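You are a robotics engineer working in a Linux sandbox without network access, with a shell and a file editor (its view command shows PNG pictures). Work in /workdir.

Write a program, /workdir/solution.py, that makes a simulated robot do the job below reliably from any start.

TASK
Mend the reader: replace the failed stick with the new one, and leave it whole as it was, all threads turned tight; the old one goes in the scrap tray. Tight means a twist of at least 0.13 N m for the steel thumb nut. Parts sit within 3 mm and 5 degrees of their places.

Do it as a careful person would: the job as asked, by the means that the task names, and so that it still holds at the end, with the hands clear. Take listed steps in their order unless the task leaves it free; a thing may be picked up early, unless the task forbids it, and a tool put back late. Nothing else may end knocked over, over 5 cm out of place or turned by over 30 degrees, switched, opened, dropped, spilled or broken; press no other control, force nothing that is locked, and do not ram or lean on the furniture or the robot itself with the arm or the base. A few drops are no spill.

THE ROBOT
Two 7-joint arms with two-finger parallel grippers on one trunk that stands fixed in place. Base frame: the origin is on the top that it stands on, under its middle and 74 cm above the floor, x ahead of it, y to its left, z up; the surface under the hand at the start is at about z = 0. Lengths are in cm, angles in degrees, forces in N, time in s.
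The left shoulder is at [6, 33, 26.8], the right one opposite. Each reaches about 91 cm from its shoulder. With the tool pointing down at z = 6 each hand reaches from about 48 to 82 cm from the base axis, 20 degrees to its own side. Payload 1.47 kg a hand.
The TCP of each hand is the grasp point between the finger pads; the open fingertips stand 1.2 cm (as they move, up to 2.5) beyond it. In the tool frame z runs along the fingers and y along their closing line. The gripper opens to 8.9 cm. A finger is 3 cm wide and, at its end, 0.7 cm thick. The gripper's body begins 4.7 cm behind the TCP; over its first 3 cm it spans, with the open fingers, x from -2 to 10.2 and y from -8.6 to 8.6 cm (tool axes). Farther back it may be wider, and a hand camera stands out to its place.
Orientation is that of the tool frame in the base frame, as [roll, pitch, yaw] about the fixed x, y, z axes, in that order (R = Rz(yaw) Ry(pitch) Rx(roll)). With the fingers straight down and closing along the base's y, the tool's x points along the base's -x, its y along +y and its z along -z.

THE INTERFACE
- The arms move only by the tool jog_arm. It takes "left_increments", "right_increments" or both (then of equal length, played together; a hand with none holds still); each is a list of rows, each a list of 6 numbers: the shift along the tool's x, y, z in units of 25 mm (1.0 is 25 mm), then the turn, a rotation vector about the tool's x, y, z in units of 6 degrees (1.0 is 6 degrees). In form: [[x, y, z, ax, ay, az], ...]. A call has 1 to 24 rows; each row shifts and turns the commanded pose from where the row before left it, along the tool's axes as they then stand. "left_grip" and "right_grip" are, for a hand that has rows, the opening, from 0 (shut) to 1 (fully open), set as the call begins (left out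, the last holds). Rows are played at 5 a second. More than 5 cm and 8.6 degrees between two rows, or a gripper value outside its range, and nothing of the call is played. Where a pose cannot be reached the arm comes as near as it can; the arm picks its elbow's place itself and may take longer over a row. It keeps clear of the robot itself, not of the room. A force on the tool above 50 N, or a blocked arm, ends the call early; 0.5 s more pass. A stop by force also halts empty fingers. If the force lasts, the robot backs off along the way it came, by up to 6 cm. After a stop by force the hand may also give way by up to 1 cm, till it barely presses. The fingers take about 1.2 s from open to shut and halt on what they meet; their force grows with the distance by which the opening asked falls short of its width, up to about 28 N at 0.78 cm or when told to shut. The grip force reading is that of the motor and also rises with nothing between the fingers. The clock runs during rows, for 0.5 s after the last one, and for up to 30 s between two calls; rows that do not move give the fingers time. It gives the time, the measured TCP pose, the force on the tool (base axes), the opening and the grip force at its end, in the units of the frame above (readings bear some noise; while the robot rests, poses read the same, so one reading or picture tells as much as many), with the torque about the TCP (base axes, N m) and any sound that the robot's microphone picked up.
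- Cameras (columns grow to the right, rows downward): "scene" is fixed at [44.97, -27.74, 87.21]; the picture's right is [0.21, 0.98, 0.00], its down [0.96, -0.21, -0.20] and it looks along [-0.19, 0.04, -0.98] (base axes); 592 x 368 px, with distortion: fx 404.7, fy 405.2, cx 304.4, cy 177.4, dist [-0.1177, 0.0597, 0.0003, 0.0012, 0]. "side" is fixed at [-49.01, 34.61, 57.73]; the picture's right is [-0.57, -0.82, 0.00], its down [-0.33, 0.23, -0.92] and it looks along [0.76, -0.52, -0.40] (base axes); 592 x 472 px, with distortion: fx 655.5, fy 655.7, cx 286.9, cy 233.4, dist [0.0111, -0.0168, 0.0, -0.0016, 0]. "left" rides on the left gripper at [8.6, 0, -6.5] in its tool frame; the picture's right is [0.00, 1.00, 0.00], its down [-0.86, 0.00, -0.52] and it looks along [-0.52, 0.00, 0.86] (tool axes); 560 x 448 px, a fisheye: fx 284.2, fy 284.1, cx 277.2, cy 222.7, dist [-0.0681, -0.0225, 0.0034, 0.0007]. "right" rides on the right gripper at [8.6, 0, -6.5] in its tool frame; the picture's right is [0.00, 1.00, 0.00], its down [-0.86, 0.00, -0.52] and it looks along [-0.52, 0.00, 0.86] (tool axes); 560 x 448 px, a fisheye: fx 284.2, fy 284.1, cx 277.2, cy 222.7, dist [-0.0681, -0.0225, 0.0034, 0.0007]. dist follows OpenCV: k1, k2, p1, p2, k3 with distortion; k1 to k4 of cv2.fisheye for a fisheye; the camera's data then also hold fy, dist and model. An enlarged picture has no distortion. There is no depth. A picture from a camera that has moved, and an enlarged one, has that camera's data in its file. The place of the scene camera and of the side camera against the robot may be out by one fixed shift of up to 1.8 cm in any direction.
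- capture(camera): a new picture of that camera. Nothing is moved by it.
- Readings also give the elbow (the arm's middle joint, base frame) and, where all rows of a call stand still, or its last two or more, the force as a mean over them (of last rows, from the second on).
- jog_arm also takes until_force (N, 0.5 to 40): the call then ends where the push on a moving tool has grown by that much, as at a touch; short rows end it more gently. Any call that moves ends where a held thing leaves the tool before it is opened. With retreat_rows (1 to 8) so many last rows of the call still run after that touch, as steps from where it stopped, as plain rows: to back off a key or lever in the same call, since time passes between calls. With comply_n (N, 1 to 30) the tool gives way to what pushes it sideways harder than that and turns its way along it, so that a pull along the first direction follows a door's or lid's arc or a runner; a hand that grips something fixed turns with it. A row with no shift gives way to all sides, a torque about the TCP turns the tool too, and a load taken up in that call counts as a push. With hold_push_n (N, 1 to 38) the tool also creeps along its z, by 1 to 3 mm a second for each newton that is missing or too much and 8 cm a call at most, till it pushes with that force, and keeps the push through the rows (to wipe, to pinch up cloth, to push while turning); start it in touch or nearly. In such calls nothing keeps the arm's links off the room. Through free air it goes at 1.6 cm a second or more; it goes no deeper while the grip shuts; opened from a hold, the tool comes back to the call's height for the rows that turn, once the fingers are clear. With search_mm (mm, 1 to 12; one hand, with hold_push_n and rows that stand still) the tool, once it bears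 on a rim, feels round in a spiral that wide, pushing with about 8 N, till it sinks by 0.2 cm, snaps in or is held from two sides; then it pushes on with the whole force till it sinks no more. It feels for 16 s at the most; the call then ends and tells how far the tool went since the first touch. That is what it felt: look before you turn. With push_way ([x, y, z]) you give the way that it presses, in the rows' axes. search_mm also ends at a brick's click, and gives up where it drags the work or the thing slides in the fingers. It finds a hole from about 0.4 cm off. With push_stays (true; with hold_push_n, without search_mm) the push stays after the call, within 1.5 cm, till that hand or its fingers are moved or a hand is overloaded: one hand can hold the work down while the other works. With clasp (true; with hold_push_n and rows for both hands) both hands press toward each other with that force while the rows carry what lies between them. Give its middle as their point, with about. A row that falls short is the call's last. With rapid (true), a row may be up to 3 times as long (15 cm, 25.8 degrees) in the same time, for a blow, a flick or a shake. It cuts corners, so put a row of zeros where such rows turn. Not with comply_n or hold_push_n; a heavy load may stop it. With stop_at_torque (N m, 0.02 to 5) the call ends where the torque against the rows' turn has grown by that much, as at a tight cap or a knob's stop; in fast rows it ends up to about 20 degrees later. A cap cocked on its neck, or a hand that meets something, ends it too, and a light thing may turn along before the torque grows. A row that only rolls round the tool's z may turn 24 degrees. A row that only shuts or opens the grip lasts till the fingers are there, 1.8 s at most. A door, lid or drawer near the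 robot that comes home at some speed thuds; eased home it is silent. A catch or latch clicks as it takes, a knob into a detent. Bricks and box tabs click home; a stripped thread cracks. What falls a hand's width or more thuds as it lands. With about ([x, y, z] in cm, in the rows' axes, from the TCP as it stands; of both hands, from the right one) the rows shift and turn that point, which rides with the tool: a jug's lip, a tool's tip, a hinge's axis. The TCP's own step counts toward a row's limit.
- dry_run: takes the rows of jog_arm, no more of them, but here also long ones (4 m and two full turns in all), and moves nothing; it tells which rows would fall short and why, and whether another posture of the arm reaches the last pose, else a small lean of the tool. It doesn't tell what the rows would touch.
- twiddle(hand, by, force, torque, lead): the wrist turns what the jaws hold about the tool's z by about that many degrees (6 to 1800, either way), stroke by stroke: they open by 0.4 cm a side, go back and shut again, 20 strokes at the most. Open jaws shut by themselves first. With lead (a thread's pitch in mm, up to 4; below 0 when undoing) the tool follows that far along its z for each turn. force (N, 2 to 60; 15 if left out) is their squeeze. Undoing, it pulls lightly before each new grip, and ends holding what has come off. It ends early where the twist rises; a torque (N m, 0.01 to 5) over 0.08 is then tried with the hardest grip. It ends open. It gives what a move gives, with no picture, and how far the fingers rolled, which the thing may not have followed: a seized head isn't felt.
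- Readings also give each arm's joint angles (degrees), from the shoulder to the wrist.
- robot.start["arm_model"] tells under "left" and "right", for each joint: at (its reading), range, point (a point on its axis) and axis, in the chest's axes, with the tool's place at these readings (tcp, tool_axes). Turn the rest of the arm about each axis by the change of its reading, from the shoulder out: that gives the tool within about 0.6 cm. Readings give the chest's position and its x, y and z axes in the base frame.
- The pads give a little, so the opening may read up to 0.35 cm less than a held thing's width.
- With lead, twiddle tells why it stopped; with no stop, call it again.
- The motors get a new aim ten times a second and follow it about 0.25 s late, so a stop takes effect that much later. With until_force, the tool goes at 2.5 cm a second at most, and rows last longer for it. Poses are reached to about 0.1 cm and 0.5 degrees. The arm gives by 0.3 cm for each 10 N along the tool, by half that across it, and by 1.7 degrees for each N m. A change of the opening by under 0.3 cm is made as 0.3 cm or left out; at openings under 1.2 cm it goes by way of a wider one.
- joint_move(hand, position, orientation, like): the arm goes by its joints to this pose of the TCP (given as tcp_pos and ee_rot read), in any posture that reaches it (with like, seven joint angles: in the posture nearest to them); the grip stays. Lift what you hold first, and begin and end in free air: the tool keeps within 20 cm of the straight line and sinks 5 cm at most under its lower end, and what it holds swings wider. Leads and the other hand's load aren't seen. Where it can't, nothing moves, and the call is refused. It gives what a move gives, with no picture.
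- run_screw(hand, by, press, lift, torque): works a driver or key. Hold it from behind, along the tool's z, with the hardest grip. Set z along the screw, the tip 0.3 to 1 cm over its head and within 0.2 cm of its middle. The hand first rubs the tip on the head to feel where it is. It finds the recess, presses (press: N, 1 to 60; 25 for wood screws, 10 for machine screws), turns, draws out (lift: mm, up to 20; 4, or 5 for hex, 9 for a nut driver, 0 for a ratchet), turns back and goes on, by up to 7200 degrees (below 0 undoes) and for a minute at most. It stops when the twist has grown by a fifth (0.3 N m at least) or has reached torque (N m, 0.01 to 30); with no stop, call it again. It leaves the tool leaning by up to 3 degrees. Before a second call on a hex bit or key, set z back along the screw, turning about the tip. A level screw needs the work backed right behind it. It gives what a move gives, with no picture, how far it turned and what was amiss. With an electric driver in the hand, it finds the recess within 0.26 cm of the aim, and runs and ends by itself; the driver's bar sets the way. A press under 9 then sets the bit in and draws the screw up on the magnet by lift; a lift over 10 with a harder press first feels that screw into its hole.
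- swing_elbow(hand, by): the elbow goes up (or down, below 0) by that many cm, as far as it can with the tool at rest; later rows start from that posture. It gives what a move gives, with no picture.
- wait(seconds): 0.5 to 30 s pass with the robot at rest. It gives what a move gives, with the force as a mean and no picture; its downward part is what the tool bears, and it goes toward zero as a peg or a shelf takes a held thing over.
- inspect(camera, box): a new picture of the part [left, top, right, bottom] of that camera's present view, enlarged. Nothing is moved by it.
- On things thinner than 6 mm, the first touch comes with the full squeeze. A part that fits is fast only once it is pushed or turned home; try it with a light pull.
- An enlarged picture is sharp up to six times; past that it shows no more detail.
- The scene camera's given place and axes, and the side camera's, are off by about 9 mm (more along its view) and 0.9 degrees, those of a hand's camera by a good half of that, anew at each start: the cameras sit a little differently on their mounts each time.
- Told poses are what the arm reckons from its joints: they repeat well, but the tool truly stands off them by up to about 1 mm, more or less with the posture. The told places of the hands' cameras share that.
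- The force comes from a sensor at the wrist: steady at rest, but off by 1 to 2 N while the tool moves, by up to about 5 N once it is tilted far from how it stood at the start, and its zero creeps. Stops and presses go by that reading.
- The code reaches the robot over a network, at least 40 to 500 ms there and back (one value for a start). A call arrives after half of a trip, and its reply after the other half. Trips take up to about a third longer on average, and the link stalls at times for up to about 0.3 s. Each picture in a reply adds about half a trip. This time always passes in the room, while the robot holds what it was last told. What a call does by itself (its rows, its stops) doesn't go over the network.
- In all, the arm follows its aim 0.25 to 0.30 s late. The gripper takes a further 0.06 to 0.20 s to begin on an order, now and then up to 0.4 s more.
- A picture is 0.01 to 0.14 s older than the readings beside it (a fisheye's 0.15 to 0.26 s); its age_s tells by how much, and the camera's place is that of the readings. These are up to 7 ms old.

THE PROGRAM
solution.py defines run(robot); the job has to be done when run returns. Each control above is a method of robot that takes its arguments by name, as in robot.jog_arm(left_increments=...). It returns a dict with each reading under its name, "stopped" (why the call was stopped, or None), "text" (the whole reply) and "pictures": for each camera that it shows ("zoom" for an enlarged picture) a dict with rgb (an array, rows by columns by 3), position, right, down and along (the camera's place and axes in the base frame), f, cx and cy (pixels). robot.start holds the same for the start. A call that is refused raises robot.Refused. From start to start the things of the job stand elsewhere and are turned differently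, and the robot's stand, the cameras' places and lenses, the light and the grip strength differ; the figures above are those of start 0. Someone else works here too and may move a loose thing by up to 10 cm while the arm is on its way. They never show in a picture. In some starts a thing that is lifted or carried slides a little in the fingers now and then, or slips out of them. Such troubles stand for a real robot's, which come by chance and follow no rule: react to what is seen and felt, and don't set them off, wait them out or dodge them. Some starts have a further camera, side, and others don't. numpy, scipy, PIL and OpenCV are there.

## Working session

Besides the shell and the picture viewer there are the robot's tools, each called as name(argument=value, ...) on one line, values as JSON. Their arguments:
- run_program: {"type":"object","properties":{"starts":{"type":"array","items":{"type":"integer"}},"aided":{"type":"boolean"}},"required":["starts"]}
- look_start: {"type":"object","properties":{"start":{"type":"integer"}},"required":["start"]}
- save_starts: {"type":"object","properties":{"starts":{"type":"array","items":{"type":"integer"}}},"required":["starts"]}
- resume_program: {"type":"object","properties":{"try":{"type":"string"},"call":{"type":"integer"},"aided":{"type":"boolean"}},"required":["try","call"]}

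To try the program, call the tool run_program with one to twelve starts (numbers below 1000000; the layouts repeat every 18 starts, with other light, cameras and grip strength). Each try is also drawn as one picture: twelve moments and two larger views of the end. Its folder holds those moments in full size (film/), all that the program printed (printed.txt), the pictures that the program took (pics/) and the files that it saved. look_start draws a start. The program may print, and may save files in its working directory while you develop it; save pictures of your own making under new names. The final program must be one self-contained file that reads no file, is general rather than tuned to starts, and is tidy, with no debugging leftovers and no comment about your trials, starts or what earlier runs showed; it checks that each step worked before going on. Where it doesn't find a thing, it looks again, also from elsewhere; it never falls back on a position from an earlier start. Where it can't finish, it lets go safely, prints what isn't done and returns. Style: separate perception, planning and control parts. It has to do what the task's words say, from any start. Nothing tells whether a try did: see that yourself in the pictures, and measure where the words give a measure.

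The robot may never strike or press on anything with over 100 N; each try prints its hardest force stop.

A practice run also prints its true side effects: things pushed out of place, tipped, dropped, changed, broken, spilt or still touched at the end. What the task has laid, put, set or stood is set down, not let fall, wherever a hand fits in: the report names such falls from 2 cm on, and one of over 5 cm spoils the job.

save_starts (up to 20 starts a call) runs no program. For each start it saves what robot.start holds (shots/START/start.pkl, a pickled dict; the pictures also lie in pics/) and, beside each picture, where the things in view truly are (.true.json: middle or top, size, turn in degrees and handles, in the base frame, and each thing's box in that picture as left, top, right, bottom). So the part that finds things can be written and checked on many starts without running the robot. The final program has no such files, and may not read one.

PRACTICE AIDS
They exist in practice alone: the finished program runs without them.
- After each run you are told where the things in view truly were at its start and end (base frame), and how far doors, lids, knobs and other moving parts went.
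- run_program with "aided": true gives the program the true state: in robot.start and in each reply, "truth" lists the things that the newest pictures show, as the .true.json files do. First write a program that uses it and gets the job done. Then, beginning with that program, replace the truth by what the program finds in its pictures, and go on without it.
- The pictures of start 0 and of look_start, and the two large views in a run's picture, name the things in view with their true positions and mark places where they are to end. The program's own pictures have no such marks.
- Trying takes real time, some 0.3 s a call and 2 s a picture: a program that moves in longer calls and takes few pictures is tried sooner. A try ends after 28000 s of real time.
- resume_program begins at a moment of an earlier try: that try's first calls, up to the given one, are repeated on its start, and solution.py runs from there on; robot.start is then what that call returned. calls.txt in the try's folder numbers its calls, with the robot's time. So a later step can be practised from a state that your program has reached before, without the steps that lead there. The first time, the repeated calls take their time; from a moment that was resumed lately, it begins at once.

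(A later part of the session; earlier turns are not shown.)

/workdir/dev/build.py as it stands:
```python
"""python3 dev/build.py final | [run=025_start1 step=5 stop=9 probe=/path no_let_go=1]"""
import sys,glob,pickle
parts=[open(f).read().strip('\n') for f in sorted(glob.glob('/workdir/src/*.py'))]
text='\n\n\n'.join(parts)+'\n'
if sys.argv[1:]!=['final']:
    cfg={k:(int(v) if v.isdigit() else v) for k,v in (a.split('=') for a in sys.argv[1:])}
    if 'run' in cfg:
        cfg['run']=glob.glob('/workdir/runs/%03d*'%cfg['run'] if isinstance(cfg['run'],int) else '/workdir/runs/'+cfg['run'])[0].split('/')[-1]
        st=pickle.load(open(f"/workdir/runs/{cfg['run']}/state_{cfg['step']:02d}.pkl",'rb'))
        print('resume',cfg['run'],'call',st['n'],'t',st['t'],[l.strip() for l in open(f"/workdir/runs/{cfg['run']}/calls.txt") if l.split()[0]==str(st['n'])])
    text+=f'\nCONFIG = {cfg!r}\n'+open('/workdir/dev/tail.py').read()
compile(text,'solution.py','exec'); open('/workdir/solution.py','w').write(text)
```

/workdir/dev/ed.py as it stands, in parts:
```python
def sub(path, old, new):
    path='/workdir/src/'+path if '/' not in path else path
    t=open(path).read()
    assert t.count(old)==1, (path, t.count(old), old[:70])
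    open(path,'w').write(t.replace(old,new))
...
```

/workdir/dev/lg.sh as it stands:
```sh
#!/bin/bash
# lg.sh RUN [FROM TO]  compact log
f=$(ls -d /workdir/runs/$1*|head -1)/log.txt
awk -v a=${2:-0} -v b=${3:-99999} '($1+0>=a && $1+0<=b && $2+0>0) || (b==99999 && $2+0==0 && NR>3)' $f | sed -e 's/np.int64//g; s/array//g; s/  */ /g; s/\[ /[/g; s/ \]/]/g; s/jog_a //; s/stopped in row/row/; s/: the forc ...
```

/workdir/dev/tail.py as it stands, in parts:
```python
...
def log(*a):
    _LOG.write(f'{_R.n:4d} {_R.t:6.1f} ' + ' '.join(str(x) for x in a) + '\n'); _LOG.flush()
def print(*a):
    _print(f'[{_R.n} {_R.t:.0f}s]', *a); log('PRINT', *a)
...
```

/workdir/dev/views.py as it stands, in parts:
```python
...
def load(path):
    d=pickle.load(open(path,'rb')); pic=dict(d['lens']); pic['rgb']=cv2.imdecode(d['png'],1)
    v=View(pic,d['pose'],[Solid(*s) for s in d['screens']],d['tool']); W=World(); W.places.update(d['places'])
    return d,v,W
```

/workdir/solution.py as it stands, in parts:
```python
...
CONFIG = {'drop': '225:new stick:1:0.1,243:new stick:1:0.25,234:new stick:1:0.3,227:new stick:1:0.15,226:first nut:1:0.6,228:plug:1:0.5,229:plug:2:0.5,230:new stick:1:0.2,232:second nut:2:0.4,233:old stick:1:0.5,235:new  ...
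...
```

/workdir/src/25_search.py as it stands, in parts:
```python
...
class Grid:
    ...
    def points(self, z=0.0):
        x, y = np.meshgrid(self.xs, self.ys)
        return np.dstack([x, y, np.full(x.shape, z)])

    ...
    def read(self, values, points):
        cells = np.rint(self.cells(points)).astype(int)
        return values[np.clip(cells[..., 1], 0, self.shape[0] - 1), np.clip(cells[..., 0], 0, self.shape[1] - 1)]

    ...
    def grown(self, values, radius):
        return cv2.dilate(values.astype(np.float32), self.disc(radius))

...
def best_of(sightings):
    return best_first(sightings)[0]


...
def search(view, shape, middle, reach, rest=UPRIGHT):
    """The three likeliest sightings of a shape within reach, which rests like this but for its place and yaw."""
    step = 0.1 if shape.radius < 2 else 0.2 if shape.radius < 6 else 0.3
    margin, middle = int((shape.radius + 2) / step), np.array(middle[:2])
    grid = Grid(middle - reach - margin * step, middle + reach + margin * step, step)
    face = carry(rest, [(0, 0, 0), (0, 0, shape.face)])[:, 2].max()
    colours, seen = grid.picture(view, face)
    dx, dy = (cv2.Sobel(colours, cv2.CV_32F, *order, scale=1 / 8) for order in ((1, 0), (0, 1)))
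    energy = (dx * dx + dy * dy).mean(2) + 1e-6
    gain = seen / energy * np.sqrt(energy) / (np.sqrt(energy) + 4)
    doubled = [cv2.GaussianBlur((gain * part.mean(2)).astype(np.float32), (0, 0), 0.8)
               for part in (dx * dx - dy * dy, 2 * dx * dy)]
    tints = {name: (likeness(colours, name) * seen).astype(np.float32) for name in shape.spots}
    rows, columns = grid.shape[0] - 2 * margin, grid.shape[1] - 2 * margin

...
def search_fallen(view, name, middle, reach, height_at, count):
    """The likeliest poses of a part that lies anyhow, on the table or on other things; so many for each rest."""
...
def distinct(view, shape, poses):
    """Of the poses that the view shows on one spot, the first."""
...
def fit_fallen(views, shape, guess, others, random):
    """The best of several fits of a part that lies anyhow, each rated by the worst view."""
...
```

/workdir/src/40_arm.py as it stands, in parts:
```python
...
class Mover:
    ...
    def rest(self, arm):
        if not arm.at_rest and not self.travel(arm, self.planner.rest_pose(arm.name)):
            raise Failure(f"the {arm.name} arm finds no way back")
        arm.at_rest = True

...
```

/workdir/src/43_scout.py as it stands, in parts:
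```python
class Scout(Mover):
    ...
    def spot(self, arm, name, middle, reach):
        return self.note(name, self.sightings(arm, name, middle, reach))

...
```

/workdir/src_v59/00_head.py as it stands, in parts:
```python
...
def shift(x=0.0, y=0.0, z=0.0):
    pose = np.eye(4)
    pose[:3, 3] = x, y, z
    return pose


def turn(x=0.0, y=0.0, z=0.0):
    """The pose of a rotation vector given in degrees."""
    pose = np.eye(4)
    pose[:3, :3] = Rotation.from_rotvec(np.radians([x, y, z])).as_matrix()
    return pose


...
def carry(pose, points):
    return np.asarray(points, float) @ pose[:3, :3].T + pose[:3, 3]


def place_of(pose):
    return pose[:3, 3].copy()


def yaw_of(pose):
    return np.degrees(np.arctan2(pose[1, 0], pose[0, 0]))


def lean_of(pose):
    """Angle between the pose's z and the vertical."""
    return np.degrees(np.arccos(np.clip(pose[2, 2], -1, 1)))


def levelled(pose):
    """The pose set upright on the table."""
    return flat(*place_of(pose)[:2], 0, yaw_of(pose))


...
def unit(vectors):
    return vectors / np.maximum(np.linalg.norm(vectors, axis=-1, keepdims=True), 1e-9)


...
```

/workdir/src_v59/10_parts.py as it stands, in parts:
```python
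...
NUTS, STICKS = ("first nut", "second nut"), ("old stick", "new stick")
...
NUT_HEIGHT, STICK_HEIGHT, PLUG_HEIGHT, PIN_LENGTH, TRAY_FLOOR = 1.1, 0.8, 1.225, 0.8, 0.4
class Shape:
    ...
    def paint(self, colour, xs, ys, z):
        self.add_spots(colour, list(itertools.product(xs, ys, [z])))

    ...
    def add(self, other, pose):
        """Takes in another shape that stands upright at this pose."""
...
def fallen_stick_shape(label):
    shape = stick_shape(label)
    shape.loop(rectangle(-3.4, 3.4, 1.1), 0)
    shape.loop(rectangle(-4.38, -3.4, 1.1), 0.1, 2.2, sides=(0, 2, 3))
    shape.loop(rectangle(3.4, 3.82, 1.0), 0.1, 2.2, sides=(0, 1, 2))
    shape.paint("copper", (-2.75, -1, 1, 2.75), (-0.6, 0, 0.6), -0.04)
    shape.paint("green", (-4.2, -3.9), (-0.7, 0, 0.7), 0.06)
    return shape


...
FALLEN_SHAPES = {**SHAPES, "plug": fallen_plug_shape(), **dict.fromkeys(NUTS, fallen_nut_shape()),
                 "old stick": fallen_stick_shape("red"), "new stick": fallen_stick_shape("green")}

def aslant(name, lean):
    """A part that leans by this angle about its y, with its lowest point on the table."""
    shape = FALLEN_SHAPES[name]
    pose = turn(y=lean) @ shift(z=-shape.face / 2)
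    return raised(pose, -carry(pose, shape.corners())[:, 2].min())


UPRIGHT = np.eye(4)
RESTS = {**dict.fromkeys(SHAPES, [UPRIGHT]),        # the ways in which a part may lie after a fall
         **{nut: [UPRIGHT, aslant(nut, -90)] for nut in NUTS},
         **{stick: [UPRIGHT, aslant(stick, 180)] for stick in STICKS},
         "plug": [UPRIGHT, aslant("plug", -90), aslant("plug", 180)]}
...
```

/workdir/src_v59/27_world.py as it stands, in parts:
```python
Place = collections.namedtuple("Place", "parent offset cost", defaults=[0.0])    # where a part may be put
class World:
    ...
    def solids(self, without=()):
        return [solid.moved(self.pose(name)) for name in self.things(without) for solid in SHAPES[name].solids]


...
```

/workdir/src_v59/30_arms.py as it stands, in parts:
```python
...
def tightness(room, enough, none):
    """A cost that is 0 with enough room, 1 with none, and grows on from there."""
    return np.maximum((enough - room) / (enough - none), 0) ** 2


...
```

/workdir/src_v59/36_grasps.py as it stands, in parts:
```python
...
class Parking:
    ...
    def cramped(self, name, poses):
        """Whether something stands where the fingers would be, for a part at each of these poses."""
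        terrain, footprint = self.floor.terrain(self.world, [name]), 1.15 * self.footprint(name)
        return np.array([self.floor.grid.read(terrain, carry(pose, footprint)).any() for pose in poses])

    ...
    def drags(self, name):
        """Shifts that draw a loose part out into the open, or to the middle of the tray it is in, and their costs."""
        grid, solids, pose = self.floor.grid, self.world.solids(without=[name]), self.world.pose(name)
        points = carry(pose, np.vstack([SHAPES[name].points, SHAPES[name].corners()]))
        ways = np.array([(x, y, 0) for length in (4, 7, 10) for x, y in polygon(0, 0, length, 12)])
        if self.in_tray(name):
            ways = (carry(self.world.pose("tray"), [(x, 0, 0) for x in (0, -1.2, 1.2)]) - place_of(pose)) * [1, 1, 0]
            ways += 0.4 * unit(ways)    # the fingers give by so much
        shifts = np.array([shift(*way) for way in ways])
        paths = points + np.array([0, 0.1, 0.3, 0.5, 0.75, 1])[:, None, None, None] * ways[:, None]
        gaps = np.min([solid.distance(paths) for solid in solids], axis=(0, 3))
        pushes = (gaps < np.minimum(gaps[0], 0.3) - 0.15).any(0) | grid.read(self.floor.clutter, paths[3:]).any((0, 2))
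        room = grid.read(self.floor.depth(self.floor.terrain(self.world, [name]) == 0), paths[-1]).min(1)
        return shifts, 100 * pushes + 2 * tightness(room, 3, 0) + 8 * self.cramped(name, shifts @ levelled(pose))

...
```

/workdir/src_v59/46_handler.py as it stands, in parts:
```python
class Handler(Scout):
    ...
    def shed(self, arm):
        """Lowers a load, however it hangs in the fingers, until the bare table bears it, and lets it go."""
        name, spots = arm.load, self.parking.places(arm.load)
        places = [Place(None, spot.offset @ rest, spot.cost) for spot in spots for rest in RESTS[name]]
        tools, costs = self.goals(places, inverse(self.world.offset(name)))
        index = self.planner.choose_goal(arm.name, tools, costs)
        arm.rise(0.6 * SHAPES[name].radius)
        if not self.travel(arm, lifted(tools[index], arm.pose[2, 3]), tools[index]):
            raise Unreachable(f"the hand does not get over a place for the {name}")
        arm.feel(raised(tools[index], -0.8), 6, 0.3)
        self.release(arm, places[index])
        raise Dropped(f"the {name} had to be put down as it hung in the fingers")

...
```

View /workdir/dev/m.png

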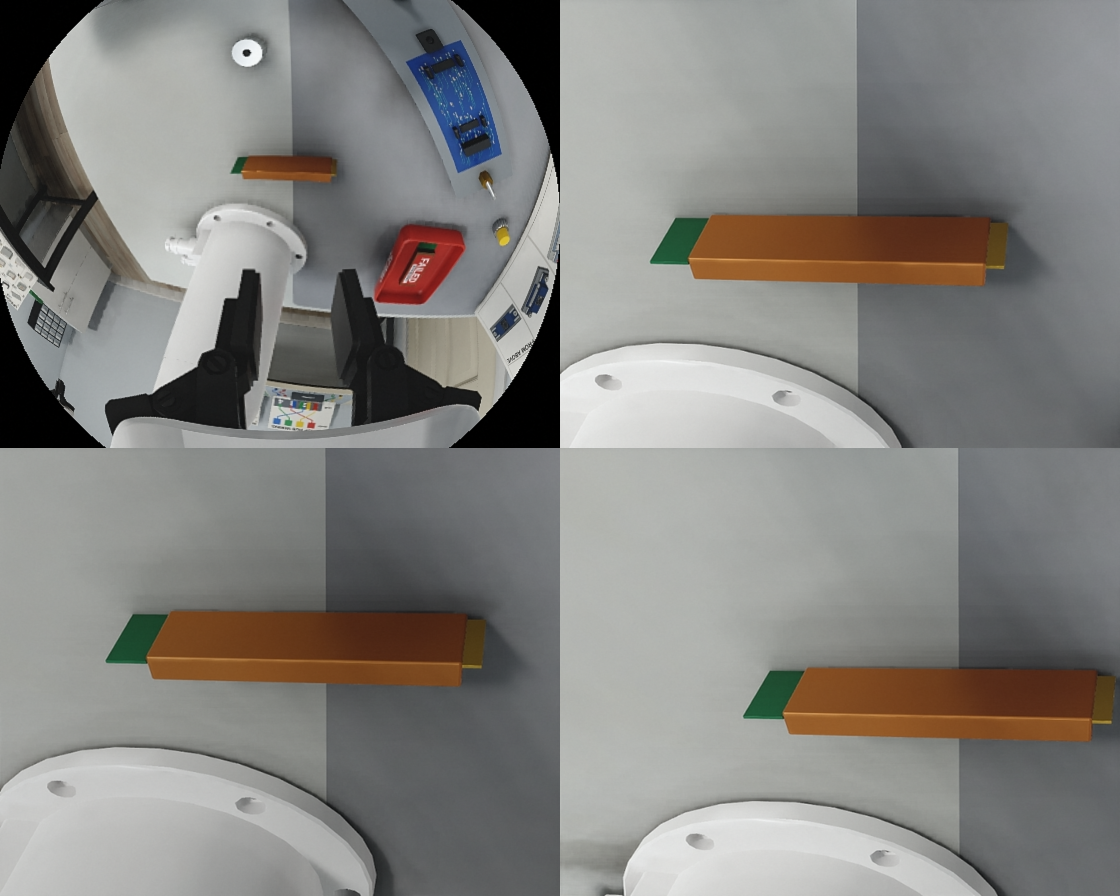

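```bash
cd /workdir && cp -r src /tmp/src_AC && cat > /tmp/e2.py <<'E'
exec(open('/workdir/dev/ed.py').read())
sub('10_parts.py','''def aslant(name, lean):
    """A part that leans by this angle about its y, with its lowest point on the table."""
    shape = FALLEN_SHAPES[name]
    pose = turn(y=lean) @ shift(z=-shape.face / 2)''','''def aslant(name, lean, roll=0):
    """A part that leans by this angle about its y and rolls about its x, with its lowest point on the table."""
    shape = FALLEN_SHAPES[name]
    pose = turn(x=roll, y=lean) @ shift(z=-shape.face / 2)''')
sub('10_parts.py','''[UPRIGHT, aslant(stick, 180)] for stick''','''[UPRIGHT, aslant(stick, 180), aslant(stick, 0, -90), aslant(stick, 0, 90)] for stick''')
sub('10_parts.py','''    shape.paint("green", (-4.2, -3.9), (-0.7, 0, 0.7), 0.06)
''','''    shape.paint("copper", (-2.75, 0, 2.75), (-1.14, 1.14), STICK_HEIGHT / 2)
    shape.paint("green", (-4.2, -3.9), (-0.7, 0, 0.7), 0.06)
''')
sub('25_search.py','''    face = carry(rest, [(0, 0, 0), (0, 0, shape.face)])[:, 2].max()
''','''    side = shape.points[:, 1].max() * bool(shape.repeat)
    face = carry(rest, list(itertools.product([0], (-side, side), (0, shape.face))))[:, 2].max()
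''')
sub('46_handler.py','''for spot in spots for rest in RESTS[name]]''','''for spot in spots for rest in RESTS[name]
                  if abs(rest[2, 1]) < 0.5]''')
E
python3 /tmp/e2.py; grep -n "def turn" -A5 src/00_head.py; cat > /tmp/t_b.py <<'E'
exec(open('/workdir/dev/views.py').read())
import time
name='new stick'; shape=FALLEN_SHAPES[name]; rnd=np.random.default_rng(0)
d,v,W=load('/workdir/runs/063_start243/v_0492.pkl')
others=[s.grown(0.15) for s in W.solids(without=[name])]
t=time.time()
P=search_fallen(v,name,d['middle'],11,lambda p:0,4)
print(time.time()-t,[(place_of(p).round(1),round(lean_of(p)),round(yaw_of(p))) for p in P])
d,v1,W=load('/workdir/runs/063_start243/v_0493.pkl')
rough=distinct(v,shape,P)[0]
G=[rough]+search_fallen(v1,name,place_of(rough),2.5,lambda p:0,1)
S=[fit_fallen([v1],shape,g,others,rnd) for g in G]
print(time.time()-t)
for s in S: print(round(s.rating,2),place_of(s.pose),round(lean_of(s.pose)),round(yaw_of(s.pose)))
for k in (500,504,506,509,513):
    d2,v2,_=load(f'/workdir/runs/063_start243/v_{k:04d}.pkl')
    print(k,d2['kind'],v2.eye)
    if d2['kind']!='search':
        s=best_of(fit_fallen([v1,v2],shape,s.pose,others,rnd) for s in S)
        print('  ',round(s.rating,2),place_of(s.pose),round(lean_of(s.pose)),round(yaw_of(s.pose)))
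E
python3 /tmp/t_b.py | cut -c1-400
```

```text
46:def turn(x=0.0, y=0.0, z=0.0):
47-    """The pose of a rotation vector given in degrees."""
48-    pose = np.eye(4)
49-    pose[:3, :3] = Rotation.from_rotvec(np.radians([x, y, z])).as_matrix()
50-    return pose
51-
3.3128581047058105 [(array([ 10.4, -21.8,   0. ]), 0, 0), (array([  9.8, -23.8,   0. ]), 0, -32), (array([  8.2, -21.8,   0. ]), 0, 0), (array([ 10.6, -21.8,   0.8]), 180, 4), (array([ 12.6, -21.6,   0.8]), 180, 4), (array([  8.4, -21.8,   0.8]), 180, 180), (array([ 10.8, -21.6,   1.1]), 90, 0), (array([ 20.4, -30.8,   1.1]), 90, -88), (array([  8.8, -21. ,   1.1]), 90, -176), (array([ 10.8, -20.8
11.810734510421753
0.14 [ 10.45 -20.49   1.57] 4 3
0.62 [ 10.51 -21.4    0.93] 34 4
0.64 [ 10.52 -21.54   0.94] 171 3
0.98 [ 10.49 -21.13   0.88] 89 4
0.98 [ 10.49 -21.13   0.88] 89 4
500 fallen [  5.18 -18.35  19.43]
   0.79 [ 10.49 -20.95   1.12] 89 4
504 fallen [ 21.12 -21.33  17.49]
   0.08 [ 10.48 -20.94   1.09] 91 4
506 fallen [ 18.73 -23.67  18.63]
   0.73 [ 10.48 -20.93   1.11] 90 4
509 fallen [  5.26 -18.14  19.34]
   0.92 [ 10.55 -20.94   1.13] 89 4
513 fallen [ 21.31 -21.11  17.47]
   0.08 [ 10.48 -20.96   1.08] 90 4
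```

```bash
cd /workdir && cat > /tmp/e3.py <<'E'
exec(open('/workdir/dev/ed.py').read())
sub('36_grasps.py','''        return shifts, 100 * pushes + 2 * tightness(room, 3, 0) + 8 * self.cramped(name, shifts @ levelled(pose))''',
'''        costs = 100 * pushes + 2 * tightness(room, 3, 0) + 8 * self.cramped(name, shifts @ levelled(pose))
        if name in STICKS:      # one that stands on its edge is drawn sideways, so that it topples
            costs += 8 * np.abs(pose[2, 1] * unit(ways) @ pose[:3, 0])
        return shifts, costs''')
sub('46_handler.py','''        places = [Place(None, spot.offset @ rest, spot.cost) for spot in spots for rest in RESTS[name]
                  if abs(rest[2, 1]) < 0.5]''','''        rests = [rest for rest in RESTS[name] if abs(rest[2, 1]) < 0.5]     # not on an edge
        places = [Place(None, spot.offset @ rest, spot.cost) for spot in spots for rest in rests]''')
E
python3 /tmp/e3.py; python3 dev/undefined.py; nproc; grep -H "FALLEN .* stick 2 " runs/06[0-3]_*/log.txt | awk '{print $1,$2,$5,$6,$8,$(NF-8),$(NF-7),$NF}' | awk -F: '!s[$1]++' | head -20
cat > /tmp/t_r.py <<'E'
import os; os.environ['OMP_NUM_THREADS']='1'; os.environ['OPENBLAS_NUM_THREADS']='1'
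exec(open('/workdir/dev/views.py').read())
import re, multiprocessing as mp
cv2.setNumThreads(1)
cases=[]
for f in sorted(glob.glob('/workdir/runs/06[0-3]_*/log.txt')):
    L=[l for l in open(f) if re.search(r' FALLEN (new|old) stick 1 ',l)]
    seen=set()
    for l in L:
        k=int(l.split()[0]); r=float(l.split()[6])
        if r>0.7 and os.path.exists(os.path.dirname(f)+f'/v_{k:04d}.pkl') and not seen:
            seen.add(k); cases.append((os.path.dirname(f),k,l.strip()))
def go(c):
    run,k,l=c
    d,v,W=load(f'{run}/v_{k:04d}.pkl'); name=d['name']; shape=FALLEN_SHAPES[name]; rnd=np.random.default_rng(0)
    if d['kind']!='fallen': return f'{run} {k} kind {d["kind"]}'
    others=[s.grown(0.15) for s in W.solids(without=[name])]
    G=search_fallen(v,name,place_of(d['guess']),2.5,lambda p:3,1)
    S=[fit_fallen([v],shape,g,others,rnd) for g in [d['guess']]+G]
    return f"{run[-12:]} {l[-95:]}\n     "+' '.join(f'{s.rating:.2f}/{lean_of(s.pose):.0f}' for s in S)
print(len(cases))
with mp.Pool(min(8,os.cpu_count())) as p:
    for r in p.map(go,cases[:12]): print(r)
E
time python3 /tmp/t_r.py | cut -c1-200
```

```text
undefined {}
attrs set()
unused []
long lines []
2
runs/060_start212/log.txt: 99 new stick 0.97 178.5 ERR 90
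runs/060_start214/log.txt: 95 new stick 0.87 ERR [ 90
runs/060_start217/log.txt: 95 new stick 0.96 178.6 ERR 90
runs/060_start221/log.txt: 79 new stick 0.97 ERR [ 90
runs/061_start212/log.txt: 74 new stick 0.95 [ 0.01 90
runs/061_start214/log.txt: 80 new stick 0.98 2.0 ERR 90
runs/062_start234/log.txt: 518 new stick 0.86 0.86 [ 0.7
runs/063_start225/log.txt: 479 old stick 0.83 7.3 ERR 83
runs/063_start227/log.txt: 491 new stick 0.93 ERR [ 90
runs/063_start230/log.txt: 476 new stick 0.93 0.9 ERR 90
runs/063_start233/log.txt: 460 old stick 0.92 0.8 ERR 90
runs/063_start234/log.txt: 513 new stick 0.96 ERR [ 90
runs/063_start235/log.txt: 493 new stick 0.81 ERR [ 90
runs/063_start243/log.txt: 500 new stick 0.04 ERR [ 90
14
060_start212  stick 1 0.99 [40.62  3.73  0.59] yaw -106.9 lean 178.8 ERR [-0.09  0.09 -0.21] yaw 0.1 tilt 90
     0.99/179 0.43/3 0.99/179 0.00/106 0.72/158
060_start214 ick 1 0.98 [ 37.3  -12.81   0.62] yaw -151.7 lean 178.5 ERR [ 0.04  0.13 -0.18] yaw 0.3 tilt 90
     0.98/178 0.37/7 0.98/178 0.00/93 0.14/81
060_start217  stick 1 0.95 [16.72  8.41  0.58] yaw 107.8 lean 178.8 ERR [-0.09  0.04 -0.21] yaw -0.2 tilt 90
     0.96/179 0.42/13 0.95/179 0.02/77 0.73/97
060_start221 stick 1 1.00 [ 38.56 -10.05   0.65] yaw 25.7 lean 178.7 ERR [ 0.01  0.12 -0.15] yaw 0.7 tilt 90
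     1.00/179 0.52/4 1.00/179 0.22/156 0.00/109
061_start212 stick 1 0.87 [ 27.81 -24.98   0.28] yaw -90.2 lean 0.6 ERR [ 0.01  0.   -0.12] yaw -0.2 tilt 90
     0.82/1 0.82/1 0.09/177 0.02/71 0.24/83
061_start214  stick 1 0.97 [ 29.45 -23.95   0.32] yaw -85.7 lean 0.6 ERR [ 0.02  0.03 -0.09] yaw 0.3 tilt 90
     0.98/1 0.98/1 0.04/169 0.00/117 0.14/56
062_start225 513  998.4 FALLEN new stick 1 0.90 [ 10.27 -23.17  -0.2 ] yaw -96.7 lean 0.3
     0.87/0 0.89/0 0.00/169 0.28/105 0.22/104
062_start234 506  998.9 FALLEN new stick 1 1.00 [ 23.35 -29.19  -0.14] yaw -86.6 lean 0.8
     1.00/1 1.00/1 0.42/177 0.04/102 0.07/101
063_start225 stick 1 0.95 [ 23.74 -22.52   1.13] yaw 104.7 lean 5.7 ERR [-0.12  0.14 -0.45] yaw -0.3 tilt 83
     0.92/6 0.88/6 0.00/157 0.10/101 0.19/81
063_start227 ck 1 0.98 [  9.14 -12.85   0.63] yaw -113.3 lean 177.9 ERR [-0.04 -0.1  -0.17] yaw -0.3 tilt 90
     0.98/178 0.43/10 0.98/178 0.00/102 0.68/163
063_start230  stick 1 0.98 [ 21.51 -17.12  -0.24] yaw -43.8 lean 0.7 ERR [-0.09  0.07 -0.23] yaw 0.2 tilt 90
     0.99/1 0.99/1 0.00/179 0.00/94 0.16/86
063_start233 old stick 1 0.96 [30.83 -6.2  -0.21] yaw -48.9 lean 0.9 ERR [-0.16  0.1  -0.21] yaw 0.1 tilt 90
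     0.96/1 0.95/1 0.00/165 0.37/108 0.20/64
real	0m52.858s
user	1m36.196s
sys	0m6.298s
```

```bash
cd /workdir && C=$(grep "^CONFIG" solution.py) && echo "$C" && rm -rf src_v60 && cp -r src src_v60 && D=$(python3 -c "
exec('''$C''')
print(','.join(x for x in CONFIG['drop'].split(',') if x.startswith(('229','243'))))") && echo "$D" && python3 dev/build.py "drop=$D" && grep "^CONFIG" solution.py
```

```text
CONFIG = {'drop': '225:new stick:1:0.1,243:new stick:1:0.25,234:new stick:1:0.3,227:new stick:1:0.15,226:first nut:1:0.6,228:plug:1:0.5,229:plug:2:0.5,230:new stick:1:0.2,232:second nut:2:0.4,233:old stick:1:0.5,235:new stick:1:0.45,236:first nut:2:0.3'}
243:new stick:1:0.25,229:plug:2:0.5
CONFIG = {'drop': '243:new stick:1:0.25,229:plug:2:0.5'}
```

run_program(starts=[243,229], aided=true)

```text
start 243: the program ran to its end; ended at 2295 s after 1017 calls; force stops 0; side effects: none; picture: runs/064_start243/film.png
truly, at the start (base frame, cm): reader base middle [22.1, -12.9, 2.0], turned -52.0 degrees; heat sink middle [22.1, -12.9, 3.1], turned -52.0 degrees; fan hood middle [22.1, -12.9, 3.8], turned -52.0 degrees; new stick middle [10.5, -22.9, 0.4], turned -8.0 degrees; steel thumb nut middle [17.1, -6.6, 3.5], turned -52.0 degrees; steel thumb nut middle [27.0, -19.2, 3.5], turned -52.0 degrees; scrap tray top [25.0, -33.3, 0.4], turned -90.0 degrees; reader leaflet middle [47.3, -21.9, 13.3], turned -78.0 degrees; side panel middle [37.1, 16.7, 5.8], turned -90.0 degrees; side panel middle [33.5, 16.7, 5.8], turned -90.0 degrees; side panel holder middle [35.0, 16.7, 0.8], turned -90.0 degrees; red thumb nut middle [23.5, 8.2, 0.6], turned -90.0 degrees; red thumb nut middle [23.5, 13.7, 0.6], turned -90.0 degrees; red thumb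 nut middle [23.5, 19.2, 0.6], turned -90.0 degrees; backup cell middle [14.5, 9.2, 2.5], turned -90.0 degrees; scrap tray middle [25.0, -33.3, 1.1], turned -90.0 degrees
truly, at the end (base frame, cm): reader base middle [22.1, -12.8, 2.0], turned -52.0 degrees; heat sink middle [22.1, -12.8, 3.1], turned -53.0 degrees; fan hood middle [22.1, -12.7, 3.8], turned -52.0 degrees; new stick middle [22.3, -13.0, 1.8], turned 38.0 degrees; steel thumb nut middle [17.2, -6.4, 3.5], turned 37.0 degrees; steel thumb nut middle [26.9, -19.1, 3.5], turned -3.0 degrees; failed stick middle [25.0, -33.0, 0.8], turned 0.0 degrees; scrap tray top [25.0, -33.3, 0.4], turned -90.0 degrees
== 0 [0 0s] find the reader, the new stick and the tray
== 1 [52 119s] take the first nut off
== 2 [178 364s] take the second nut off
== 3 [302 596s] take the hood off
== 4 [323 658s] take the heat sink off
== 5 [340 698s] look into the reader
== 6 [343 704s] pull the plug
== 7 [376 784s] put the plug aside
== 8 [385 801s] draw the old stick from its socket
== 9 [431 903s] put the old stick in the tray
== 10 [452 951s] lay the new stick in
[468 984s] Trouble: the new stick slipped out of the fingers; looking for it.
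== 11 [550 1302s] push the new stick home
== 12 [601 1415s] push the plug in
[614 1445s] Trouble: the plug slipped out of the fingers; looking for it.
== 13 [700 1632s] put the heat sink on
== 14 [720 1674s] put the hood on
== 15 [745 1743s] put the first nut on
== 16 [772 1799s] tighten the first nut
== 17 [885 2017s] put the second nut on
== 18 [908 2065s] tighten the second nut
== 19 [1012 2278s] check the work
[1017 2295s] The reader is mended.
END calls 1017 sim 2295 real 3148 cpu 290

start 229: the program ran to its end; ended at 2465 s after 1273 calls; force stops 0; side effects: none; picture: runs/064_start229/film.png
truly, at the start (base frame, cm): reader base middle [25.6, -4.8, 2.0], turned -78.0 degrees; heat sink middle [25.6, -4.8, 3.1], turned -78.0 degrees; fan hood middle [25.6, -4.8, 3.8], turned -78.0 degrees; new stick middle [15.1, -23.6, 0.4], turned 29.0 degrees; steel thumb nut middle [24.0, 3.0, 3.5], turned -78.0 degrees; steel thumb nut middle [27.2, -12.6, 3.5], turned -78.0 degrees; scrap tray top [32.2, -21.7, 0.4], turned 10.0 degrees; side panel middle [42.1, 16.7, 5.8], turned -90.0 degrees; side panel middle [38.5, 16.7, 5.8], turned -90.0 degrees; reader leaflet middle [56.1, -21.5, 13.3], turned -88.0 degrees; scrap tray middle [32.2, -21.7, 1.1], turned 10.0 degrees; side panel holder middle [40.0, 16.7, 0.8], turned -90.0 degrees; red thumb nut middle [28.5, 8.2, 0.6], turned -90.0 degrees; red thumb nut middle [28.5, 13.7, 0.6], turned -90.0 degrees; red thumb nut middle [28.5, 19.2, 0.6], turned -90.0 degrees; backup cell middle [19.5, 9.2, 2.5], turned -90.0 degrees
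truly, at the end (base frame, cm): reader base middle [25.6, -4.6, 2.0], turned -79.0 degrees; heat sink middle [25.6, -4.6, 3.1], turned -79.0 degrees; fan hood middle [25.6, -4.7, 3.8], turned -79.0 degrees; new stick middle [25.6, -4.9, 1.8], turned 11.0 degrees; retaining plug middle [24.7, -0.5, 1.8], turned 115.0 degrees; steel thumb nut middle [24.0, 3.2, 3.5], turned 69.0 degrees; steel thumb nut middle [27.2, -12.4, 3.5], turned 116.0 degrees; failed stick middle [32.4, -21.6, 0.8], turned 101.0 degrees; scrap tray top [32.2, -21.7, 0.4], turned 10.0 degrees
== 0 [0 0s] find the reader, the new stick and the tray
== 1 [63 131s] take the first nut off
== 2 [189 347s] take the second nut off
== 3 [313 556s] take the hood off
== 4 [329 585s] take the heat sink off
== 5 [345 615s] look into the reader
== 6 [348 618s] pull the plug
== 7 [388 714s] put the plug aside
== 8 [397 727s] draw the old stick from its socket
== 9 [448 823s] put the old stick in the tray
== 10 [469 866s] lay the new stick in
== 11 [493 915s] push the new stick home
== 12 [541 1011s] push the plug in
[554 1035s] Trouble: the plug slipped out of the fingers; looking for it.
[852 1660s] Trouble: the plug does not go into its place; beginning the step again.
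== 12 [853 1664s] push the plug in
== 13 [986 1947s] put the heat sink on
== 14 [1004 1978s] put the hood on
== 15 [1022 2011s] put the first nut on
== 16 [1040 2039s] tighten the first nut
== 17 [1143 2227s] put the second nut on
== 18 [1165 2263s] tighten the second nut
== 19 [1268 2450s] check the work
[1273 2465s] The reader is mended.
END calls 1273 sim 2465 real 3286 cpu 352
```

```bash
cd /workdir && diff -r src src_v60 && echo same; grep -c "^CONFIG" solution.py; dev/lg.sh 064_start229 554 990 | grep -E "PRINT|FAIL|FALLEN plug [23]|STOP|TRAVEL False" | cut -c1-170 | head -70
```

```text
same
1
 554 1035.1 FAIL in travel the plug slipped out of the fingers
 554 1035.1 FAIL in move_part the plug slipped out of the fingers
 554 1035.1 PRINT Trouble: the plug slipped out of the fingers; looking for it.
 565 1061.8 FALLEN plug 2 0.90 [22.47 -16.5 0.86] yaw -6.2 lean 90.0 ERR [0.05 -0.02 0.06] yaw -0.2 tilt 90
 565 1061.8 FALLEN plug 2 0.55 [22.29 -16.94 0.36] yaw -15.4 lean 14.9 ERR [-0.06 -0.27 -0.23] yaw -9.4 tilt 90
 565 1061.8 FALLEN plug 2 0.47 [22.55 -17.2 1.46] yaw -175.6 lean 158.6 ERR [0.1 -0.43 0.46] yaw 10.4 tilt 90
 565 1061.8 FALLEN plug 2 0.00 [20.95 -18.76 0.97] yaw -8.7 lean 35.4 ERR [-1.53 -1.96 0.34] yaw -2.7 tilt 90
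 568 1073.8 FALLEN plug 3 0.48 [22.47 -16.5 0.87] yaw 175.8 lean 89.9 ERR [0.04 -0.01 0.07] yaw 1.8 tilt 90
 578 1098.5 l 15 [0.32 0 1.26 0 -0.02 0.02] force=3.5 -> [38.62, -31.27, 3.44] [-180.0, 14.5, 101.7] F [0.9, -0.5, 0.6] T [0.04, 0.08, 0.0] w 1.45 STOP row 8 (left hand) 
 596 1144.7 FALLEN plug 2 0.86 [38.76 -31.3 0.9] yaw 11.7 lean 90.0 ERR [0.02 0.11 0.1] yaw -0.3 tilt 90
 596 1144.7 FALLEN plug 2 0.27 [38.48 -30.58 0.24] yaw 21.3 lean 15.9 ERR [-0.17 0.59 -0.35] yaw 9.3 tilt 90
 596 1144.7 FALLEN plug 2 0.16 [38.38 -30.69 0.1] yaw -0.3 lean 19.4 ERR [-0.25 0.5 -0.49] yaw -12.3 tilt 90
 596 1144.7 FALLEN plug 2 0.41 [38.78 -30.79 1.26] yaw -161.2 lean 157.3 ERR [0 0.45 0.26] yaw 6.8 tilt 90
 599 1154.3 FALLEN plug 3 0.49 [38.76 -31.3 0.9] yaw 11.5 lean 90.0 ERR [0.02 0.11 0.1] yaw -0.5 tilt 90
 608 1172.2 r 15 [0 0.02 1.32 0 0 0.02] force=3.5 -> [32.5, -32.26, 2.93] [-180.0, -0.5, 101.7] F [-0.8, 0.3, 1.9] T [-0.02, -0.06, -0.01] w 1.45 STOP row 9 (right hand) 
 621 1194.8 FALLEN plug 2 0.86 [32.6 -32.87 0.71] yaw -169.7 lean 90.4 ERR [-0.04 0.04 0.01] yaw -1.7 tilt 90
 621 1194.8 FALLEN plug 2 0.47 [32.56 -32.48 0.96] yaw 177.2 lean 171.5 ERR [-0.08 0.23 0.04] yaw -14.8 tilt 90
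 621 1194.8 FALLEN plug 2 0.25 [32.4 -31.87 0.49] yaw 18.1 lean 19.0 ERR [-0.17 0.77 0] yaw 6.1 tilt 90
 621 1194.8 FALLEN plug 2 0.25 [32.4 -31.87 0.49] yaw 8.5 lean 18.8 ERR [-0.17 0.77 0] yaw -3.5 tilt 90
 624 1204.3 FALLEN plug 3 0.86 [32.6 -32.87 0.71] yaw 8.3 lean 90.2 ERR [-0.04 0.05 0.01] yaw -3.7 tilt 90
 632 1221.2 r 15 [0.01 -0.02 1.31 0 -0.08 -0.04] force=3.5 -> [38.37, -29.58, 2.81] [-180.0, 0.3, 101.5] F [-0.8, 0.1, 1.7] T [0.02, -0.08, -0.02] w 1.45 STOP row 9 (righ
 645 1244.4 FALLEN plug 2 0.84 [38.7 -31.28 0.75] yaw -169.2 lean 90.1 ERR [-0.05 0.04 0.05] yaw -0.2 tilt 90
 645 1244.4 FALLEN plug 2 0.47 [38.61 -30.61 1.23] yaw 164.5 lean 168.1 ERR [-0.11 0.45 0.31] yaw -26.5 tilt 90
 645 1244.4 FALLEN plug 2 0.30 [38.53 -30.81 0.16] yaw 3.0 lean 11.2 ERR [-0.16 0.33 -0.32] yaw -8.0 tilt 90
 645 1244.4 FALLEN plug 2 0.32 [38.53 -30.8 0.2] yaw 5.7 lean 11.1 ERR [-0.15 0.34 -0.29] yaw -5.3 tilt 90
 648 1253.9 FALLEN plug 3 0.84 [38.7 -31.28 0.73] yaw 8.0 lean 90.3 ERR [-0.05 0.04 0.03] yaw -3.0 tilt 90
 657 1271.5 r 15 [-0.01 0.01 1.3 -0.03 -0.02 0.01] force=3.5 -> [32.51, -32.16, 2.73] [-179.9, -0.5, 101.7] F [-1.4, 0.3, 1.2] T [-0.03, -0.21, -0.01] w 1.45 STOP row 8 (
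 671 1296.2 FALLEN plug 2 0.91 [32.62 -32.74 0.78] yaw -172.2 lean 91.0 ERR [-0.02 0.07 0.08] yaw -4.2 tilt 90
 671 1296.2 FALLEN plug 2 0.44 [32.58 -32.38 1.02] yaw 179.0 lean 171.5 ERR [-0.05 0.23 0.1] yaw -13.0 tilt 90
 671 1296.2 FALLEN plug 2 0.29 [32.44 -31.88 0.37] yaw -3.8 lean 12.1 ERR [-0.14 0.68 -0.11] yaw -15.8 tilt 90
 671 1296.2 FALLEN plug 2 0.24 [32.41 -31.74 0.56] yaw -9.7 lean 19.4 ERR [-0.16 0.79 0.07] yaw -21.7 tilt 90
 674 1305.9 FALLEN plug 3 0.90 [32.63 -32.75 0.75] yaw 2.2 lean 91.0 ERR [-0.01 0.07 0.05] yaw -9.8 tilt 90
 683 1323.5 r 15 [0.02 -0.01 1.31 0 0.03 0.01] force=3.5 -> [38.54, -30.67, 2.94] [180.0, 0.5, 101.7] F [-1.0, 0.6, 1.2] T [-0.07, -0.15, 0.0] w 1.45 STOP row 8 (right ha
 697 1348.0 FALLEN plug 2 0.85 [38.66 -31.3 0.8] yaw 13.9 lean 90.9 ERR [-0.09 0.02 0.1] yaw 1.9 tilt 90
 697 1348.0 FALLEN plug 2 0.47 [38.61 -30.88 1.07] yaw -163.2 lean 172.0 ERR [-0.12 0.22 0.15] yaw 4.8 tilt 90
 697 1348.0 FALLEN plug 2 0.36 [38.45 -30.34 0.46] yaw -5.8 lean 19.1 ERR [-0.22 0.69 -0.03] yaw -17.8 tilt 90
 697 1348.0 FALLEN plug 2 0.36 [38.45 -30.33 0.46] yaw -12.2 lean 19.1 ERR [-0.22 0.7 -0.03] yaw -24.2 tilt 90
 700 1357.3 FALLEN plug 3 0.85 [38.66 -31.29 0.81] yaw -20.7 lean 91.1 ERR [-0.09 0.02 0.1] yaw -32.7 tilt 90
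 709 1374.6 r 14 [0 -0.01 1.29 0.06 -0.01 0.05] force=3.5 -> [32.53, -32.12, 2.94] [179.8, 0.6, 101.8] F [-1.7, 0.4, 1.7] T [-0.05, -0.22, 0.0] w 1.45 STOP row 6 (right h
 723 1398.7 FALLEN plug 2 0.87 [32.62 -32.73 0.84] yaw 16.9 lean 91.1 ERR [-0.02 -0.01 0.14] yaw 5.9 tilt 90
 723 1398.7 FALLEN plug 2 0.35 [32.51 -32.24 0.33] yaw -13.0 lean 10.0 ERR [-0.08 0.3 -0.16] yaw -24.0 tilt 90
 723 1398.7 FALLEN plug 2 0.34 [32.4 -31.89 0.42] yaw 7.6 lean 13.0 ERR [-0.16 0.58 -0.06] yaw -3.4 tilt 90
 723 1398.7 FALLEN plug 2 0.44 [32.58 -32.32 1.1] yaw -173.5 lean 172.1 ERR [-0.05 0.18 0.18] yaw -4.5 tilt 90
 726 1408.7 FALLEN plug 3 0.88 [32.62 -32.74 0.84] yaw -169.9 lean 89.8 ERR [-0.02 -0.02 0.14] yaw -0.9 tilt 90
 735 1426.0 r 14 [-0.67 0 1.11 0 0.06 0.05] force=3.5 -> [38.52, -30.86, 3.24] [179.9, -31.1, 101.7] F [-2.8, -1.2, 1.4] T [0.05, -0.36, -0.24] w 1.45 STOP row 6 (right h
 750 1457.5 FALLEN plug 2 0.85 [38.54 -31.24 0.86] yaw 35.3 lean 91.3 ERR [-0.1 -0.03 0.15] yaw 23.3 tilt 90
 750 1457.5 FALLEN plug 2 0.29 [38.48 -30.35 0.28] yaw 6.4 lean 19.8 ERR [-0.14 0.58 -0.21] yaw -5.6 tilt 90
 750 1457.5 FALLEN plug 2 0.28 [38.48 -30.34 0.27] yaw 5.5 lean 20.8 ERR [-0.14 0.58 -0.23] yaw -6.5 tilt 90
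 750 1457.5 FALLEN plug 2 0.37 [38.39 -30.77 1.37] yaw 166.1 lean 158.0 ERR [-0.19 0.31 0.46] yaw -25.9 tilt 90
 753 1467.0 FALLEN plug 3 0.85 [38.58 -31.24 0.85] yaw 165.7 lean 90.5 ERR [-0.06 -0.02 0.15] yaw -26.3 tilt 90
 762 1484.7 r 15 [-0.01 -0.01 1.32 0.03 -0.04 0.02] force=3.5 -> [32.53, -32.14, 2.82] [179.9, -0.6, -78.3] F [-1.5, 0.2, 1.1] T [-0.03, -0.19, 0.01] w 1.45 STOP row 8 (r
 774 1506.2 FALLEN plug 2 0.89 [32.63 -32.72 0.74] yaw 12.0 lean 90.1 ERR [-0.01 0.1 0.04] yaw 0.0 tilt 90
 774 1506.2 FALLEN plug 2 0.29 [32.59 -32.48 0.44] yaw -4.6 lean 14.4 ERR [-0.04 0.17 -0.04] yaw -16.6 tilt 90
 774 1506.2 FALLEN plug 2 0.30 [32.59 -32.47 0.44] yaw 12.0 lean 14.0 ERR [-0.03 0.18 -0.05] yaw 0.0 tilt 90
 774 1506.2 FALLEN plug 2 0.32 [32.44 -32.18 1.57] yaw 169.3 lean 159.3 ERR [-0.13 0.35 0.66] yaw -22.7 tilt 90
 777 1515.8 FALLEN plug 3 0.89 [32.63 -32.72 0.73] yaw -172.1 lean 90.2 ERR [-0.02 0.1 0.03] yaw -4.1 tilt 90
 786 1533.3 r 14 [0.33 -0.01 1.24 -0.03 0.02 0.02] force=3.5 -> [38.41, -30.11, 3.0] [-179.9, 14.9, -78.3] F [-2.2, -0.3, 0.9] T [0.03, -0.29, -0.08] w 1.45 STOP row 8 (r
 802 1560.4 FALLEN plug 2 0.87 [38.59 -31.21 0.7] yaw -8.5 lean 88.9 ERR [-0.05 0.11 0.01] yaw -19.5 tilt 90
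 802 1560.4 FALLEN plug 2 0.34 [38.56 -31.04 0.45] yaw -3.8 lean 21.3 ERR [-0.07 0.13 -0.05] yaw -14.8 tilt 90
 802 1560.4 FALLEN plug 2 0.26 [38.59 -31.04 0.48] yaw -11.4 lean 21.8 ERR [-0.05 0.13 -0.01] yaw -22.4 tilt 90
 802 1560.4 FALLEN plug 2 0.33 [38.4 -30.67 1.51] yaw 175.1 lean 157.7 ERR [-0.17 0.36 0.61] yaw -15.9 tilt 90
 805 1569.9 FALLEN plug 3 0.87 [38.63 -31.23 0.75] yaw -172.8 lean 90.4 ERR [-0.02 0.08 0.05] yaw -3.8 tilt 90
 814 1587.4 r 14 [0 0.01 1.29 -0.06 -0.02 0.01] force=3.5 -> [32.56, -32.03, 2.9] [-179.8, -0.5, -78.3] F [-1.6, 0.2, 1.3] T [-0.02, -0.25, 0.0] w 1.45 STOP row 7 (right 
 825 1607.4 FALLEN plug 2 0.93 [32.67 -32.66 0.73] yaw 15.5 lean 90.3 ERR [-0.08 0.06 0.03] yaw 3.5 tilt 90
 825 1607.4 FALLEN plug 2 0.23 [32.61 -32.31 0.23] yaw -1.3 lean 12.5 ERR [-0.11 0.23 -0.25] yaw -13.3 tilt 90
 825 1607.4 FALLEN plug 2 0.24 [32.61 -32.31 0.24] yaw -7.3 lean 11.7 ERR [-0.11 0.23 -0.25] yaw -19.3 tilt 90
 825 1607.4 FALLEN plug 2 0.23 [32.43 -31.84 1.38] yaw 170.3 lean 140.3 ERR [-0.23 0.53 0.51] yaw -21.7 tilt 90
 828 1617.0 FALLEN plug 3 0.92 [32.66 -32.66 0.72] yaw 177.7 lean 90.2 ERR [-0.08 0.06 0.02] yaw -14.3 tilt 90
 837 1634.4 r 14 [0.34 0.01 1.25 -0.05 -0.02 0.05] force=3.5 -> [38.42, -30.06, 3.04] [-179.9, 15.2, -78.3] F [-2.6, -0.4, 0.6] T [0.03, -0.35, -0.1] w 1.45 STOP row 7 (r
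 852 1660.3 FALLEN plug 2 0.86 [38.64 -31.23 0.74] yaw -168.1 lean 90.1 ERR [-0.01 -0.01 0.04] yaw -0.1 tilt 90
```

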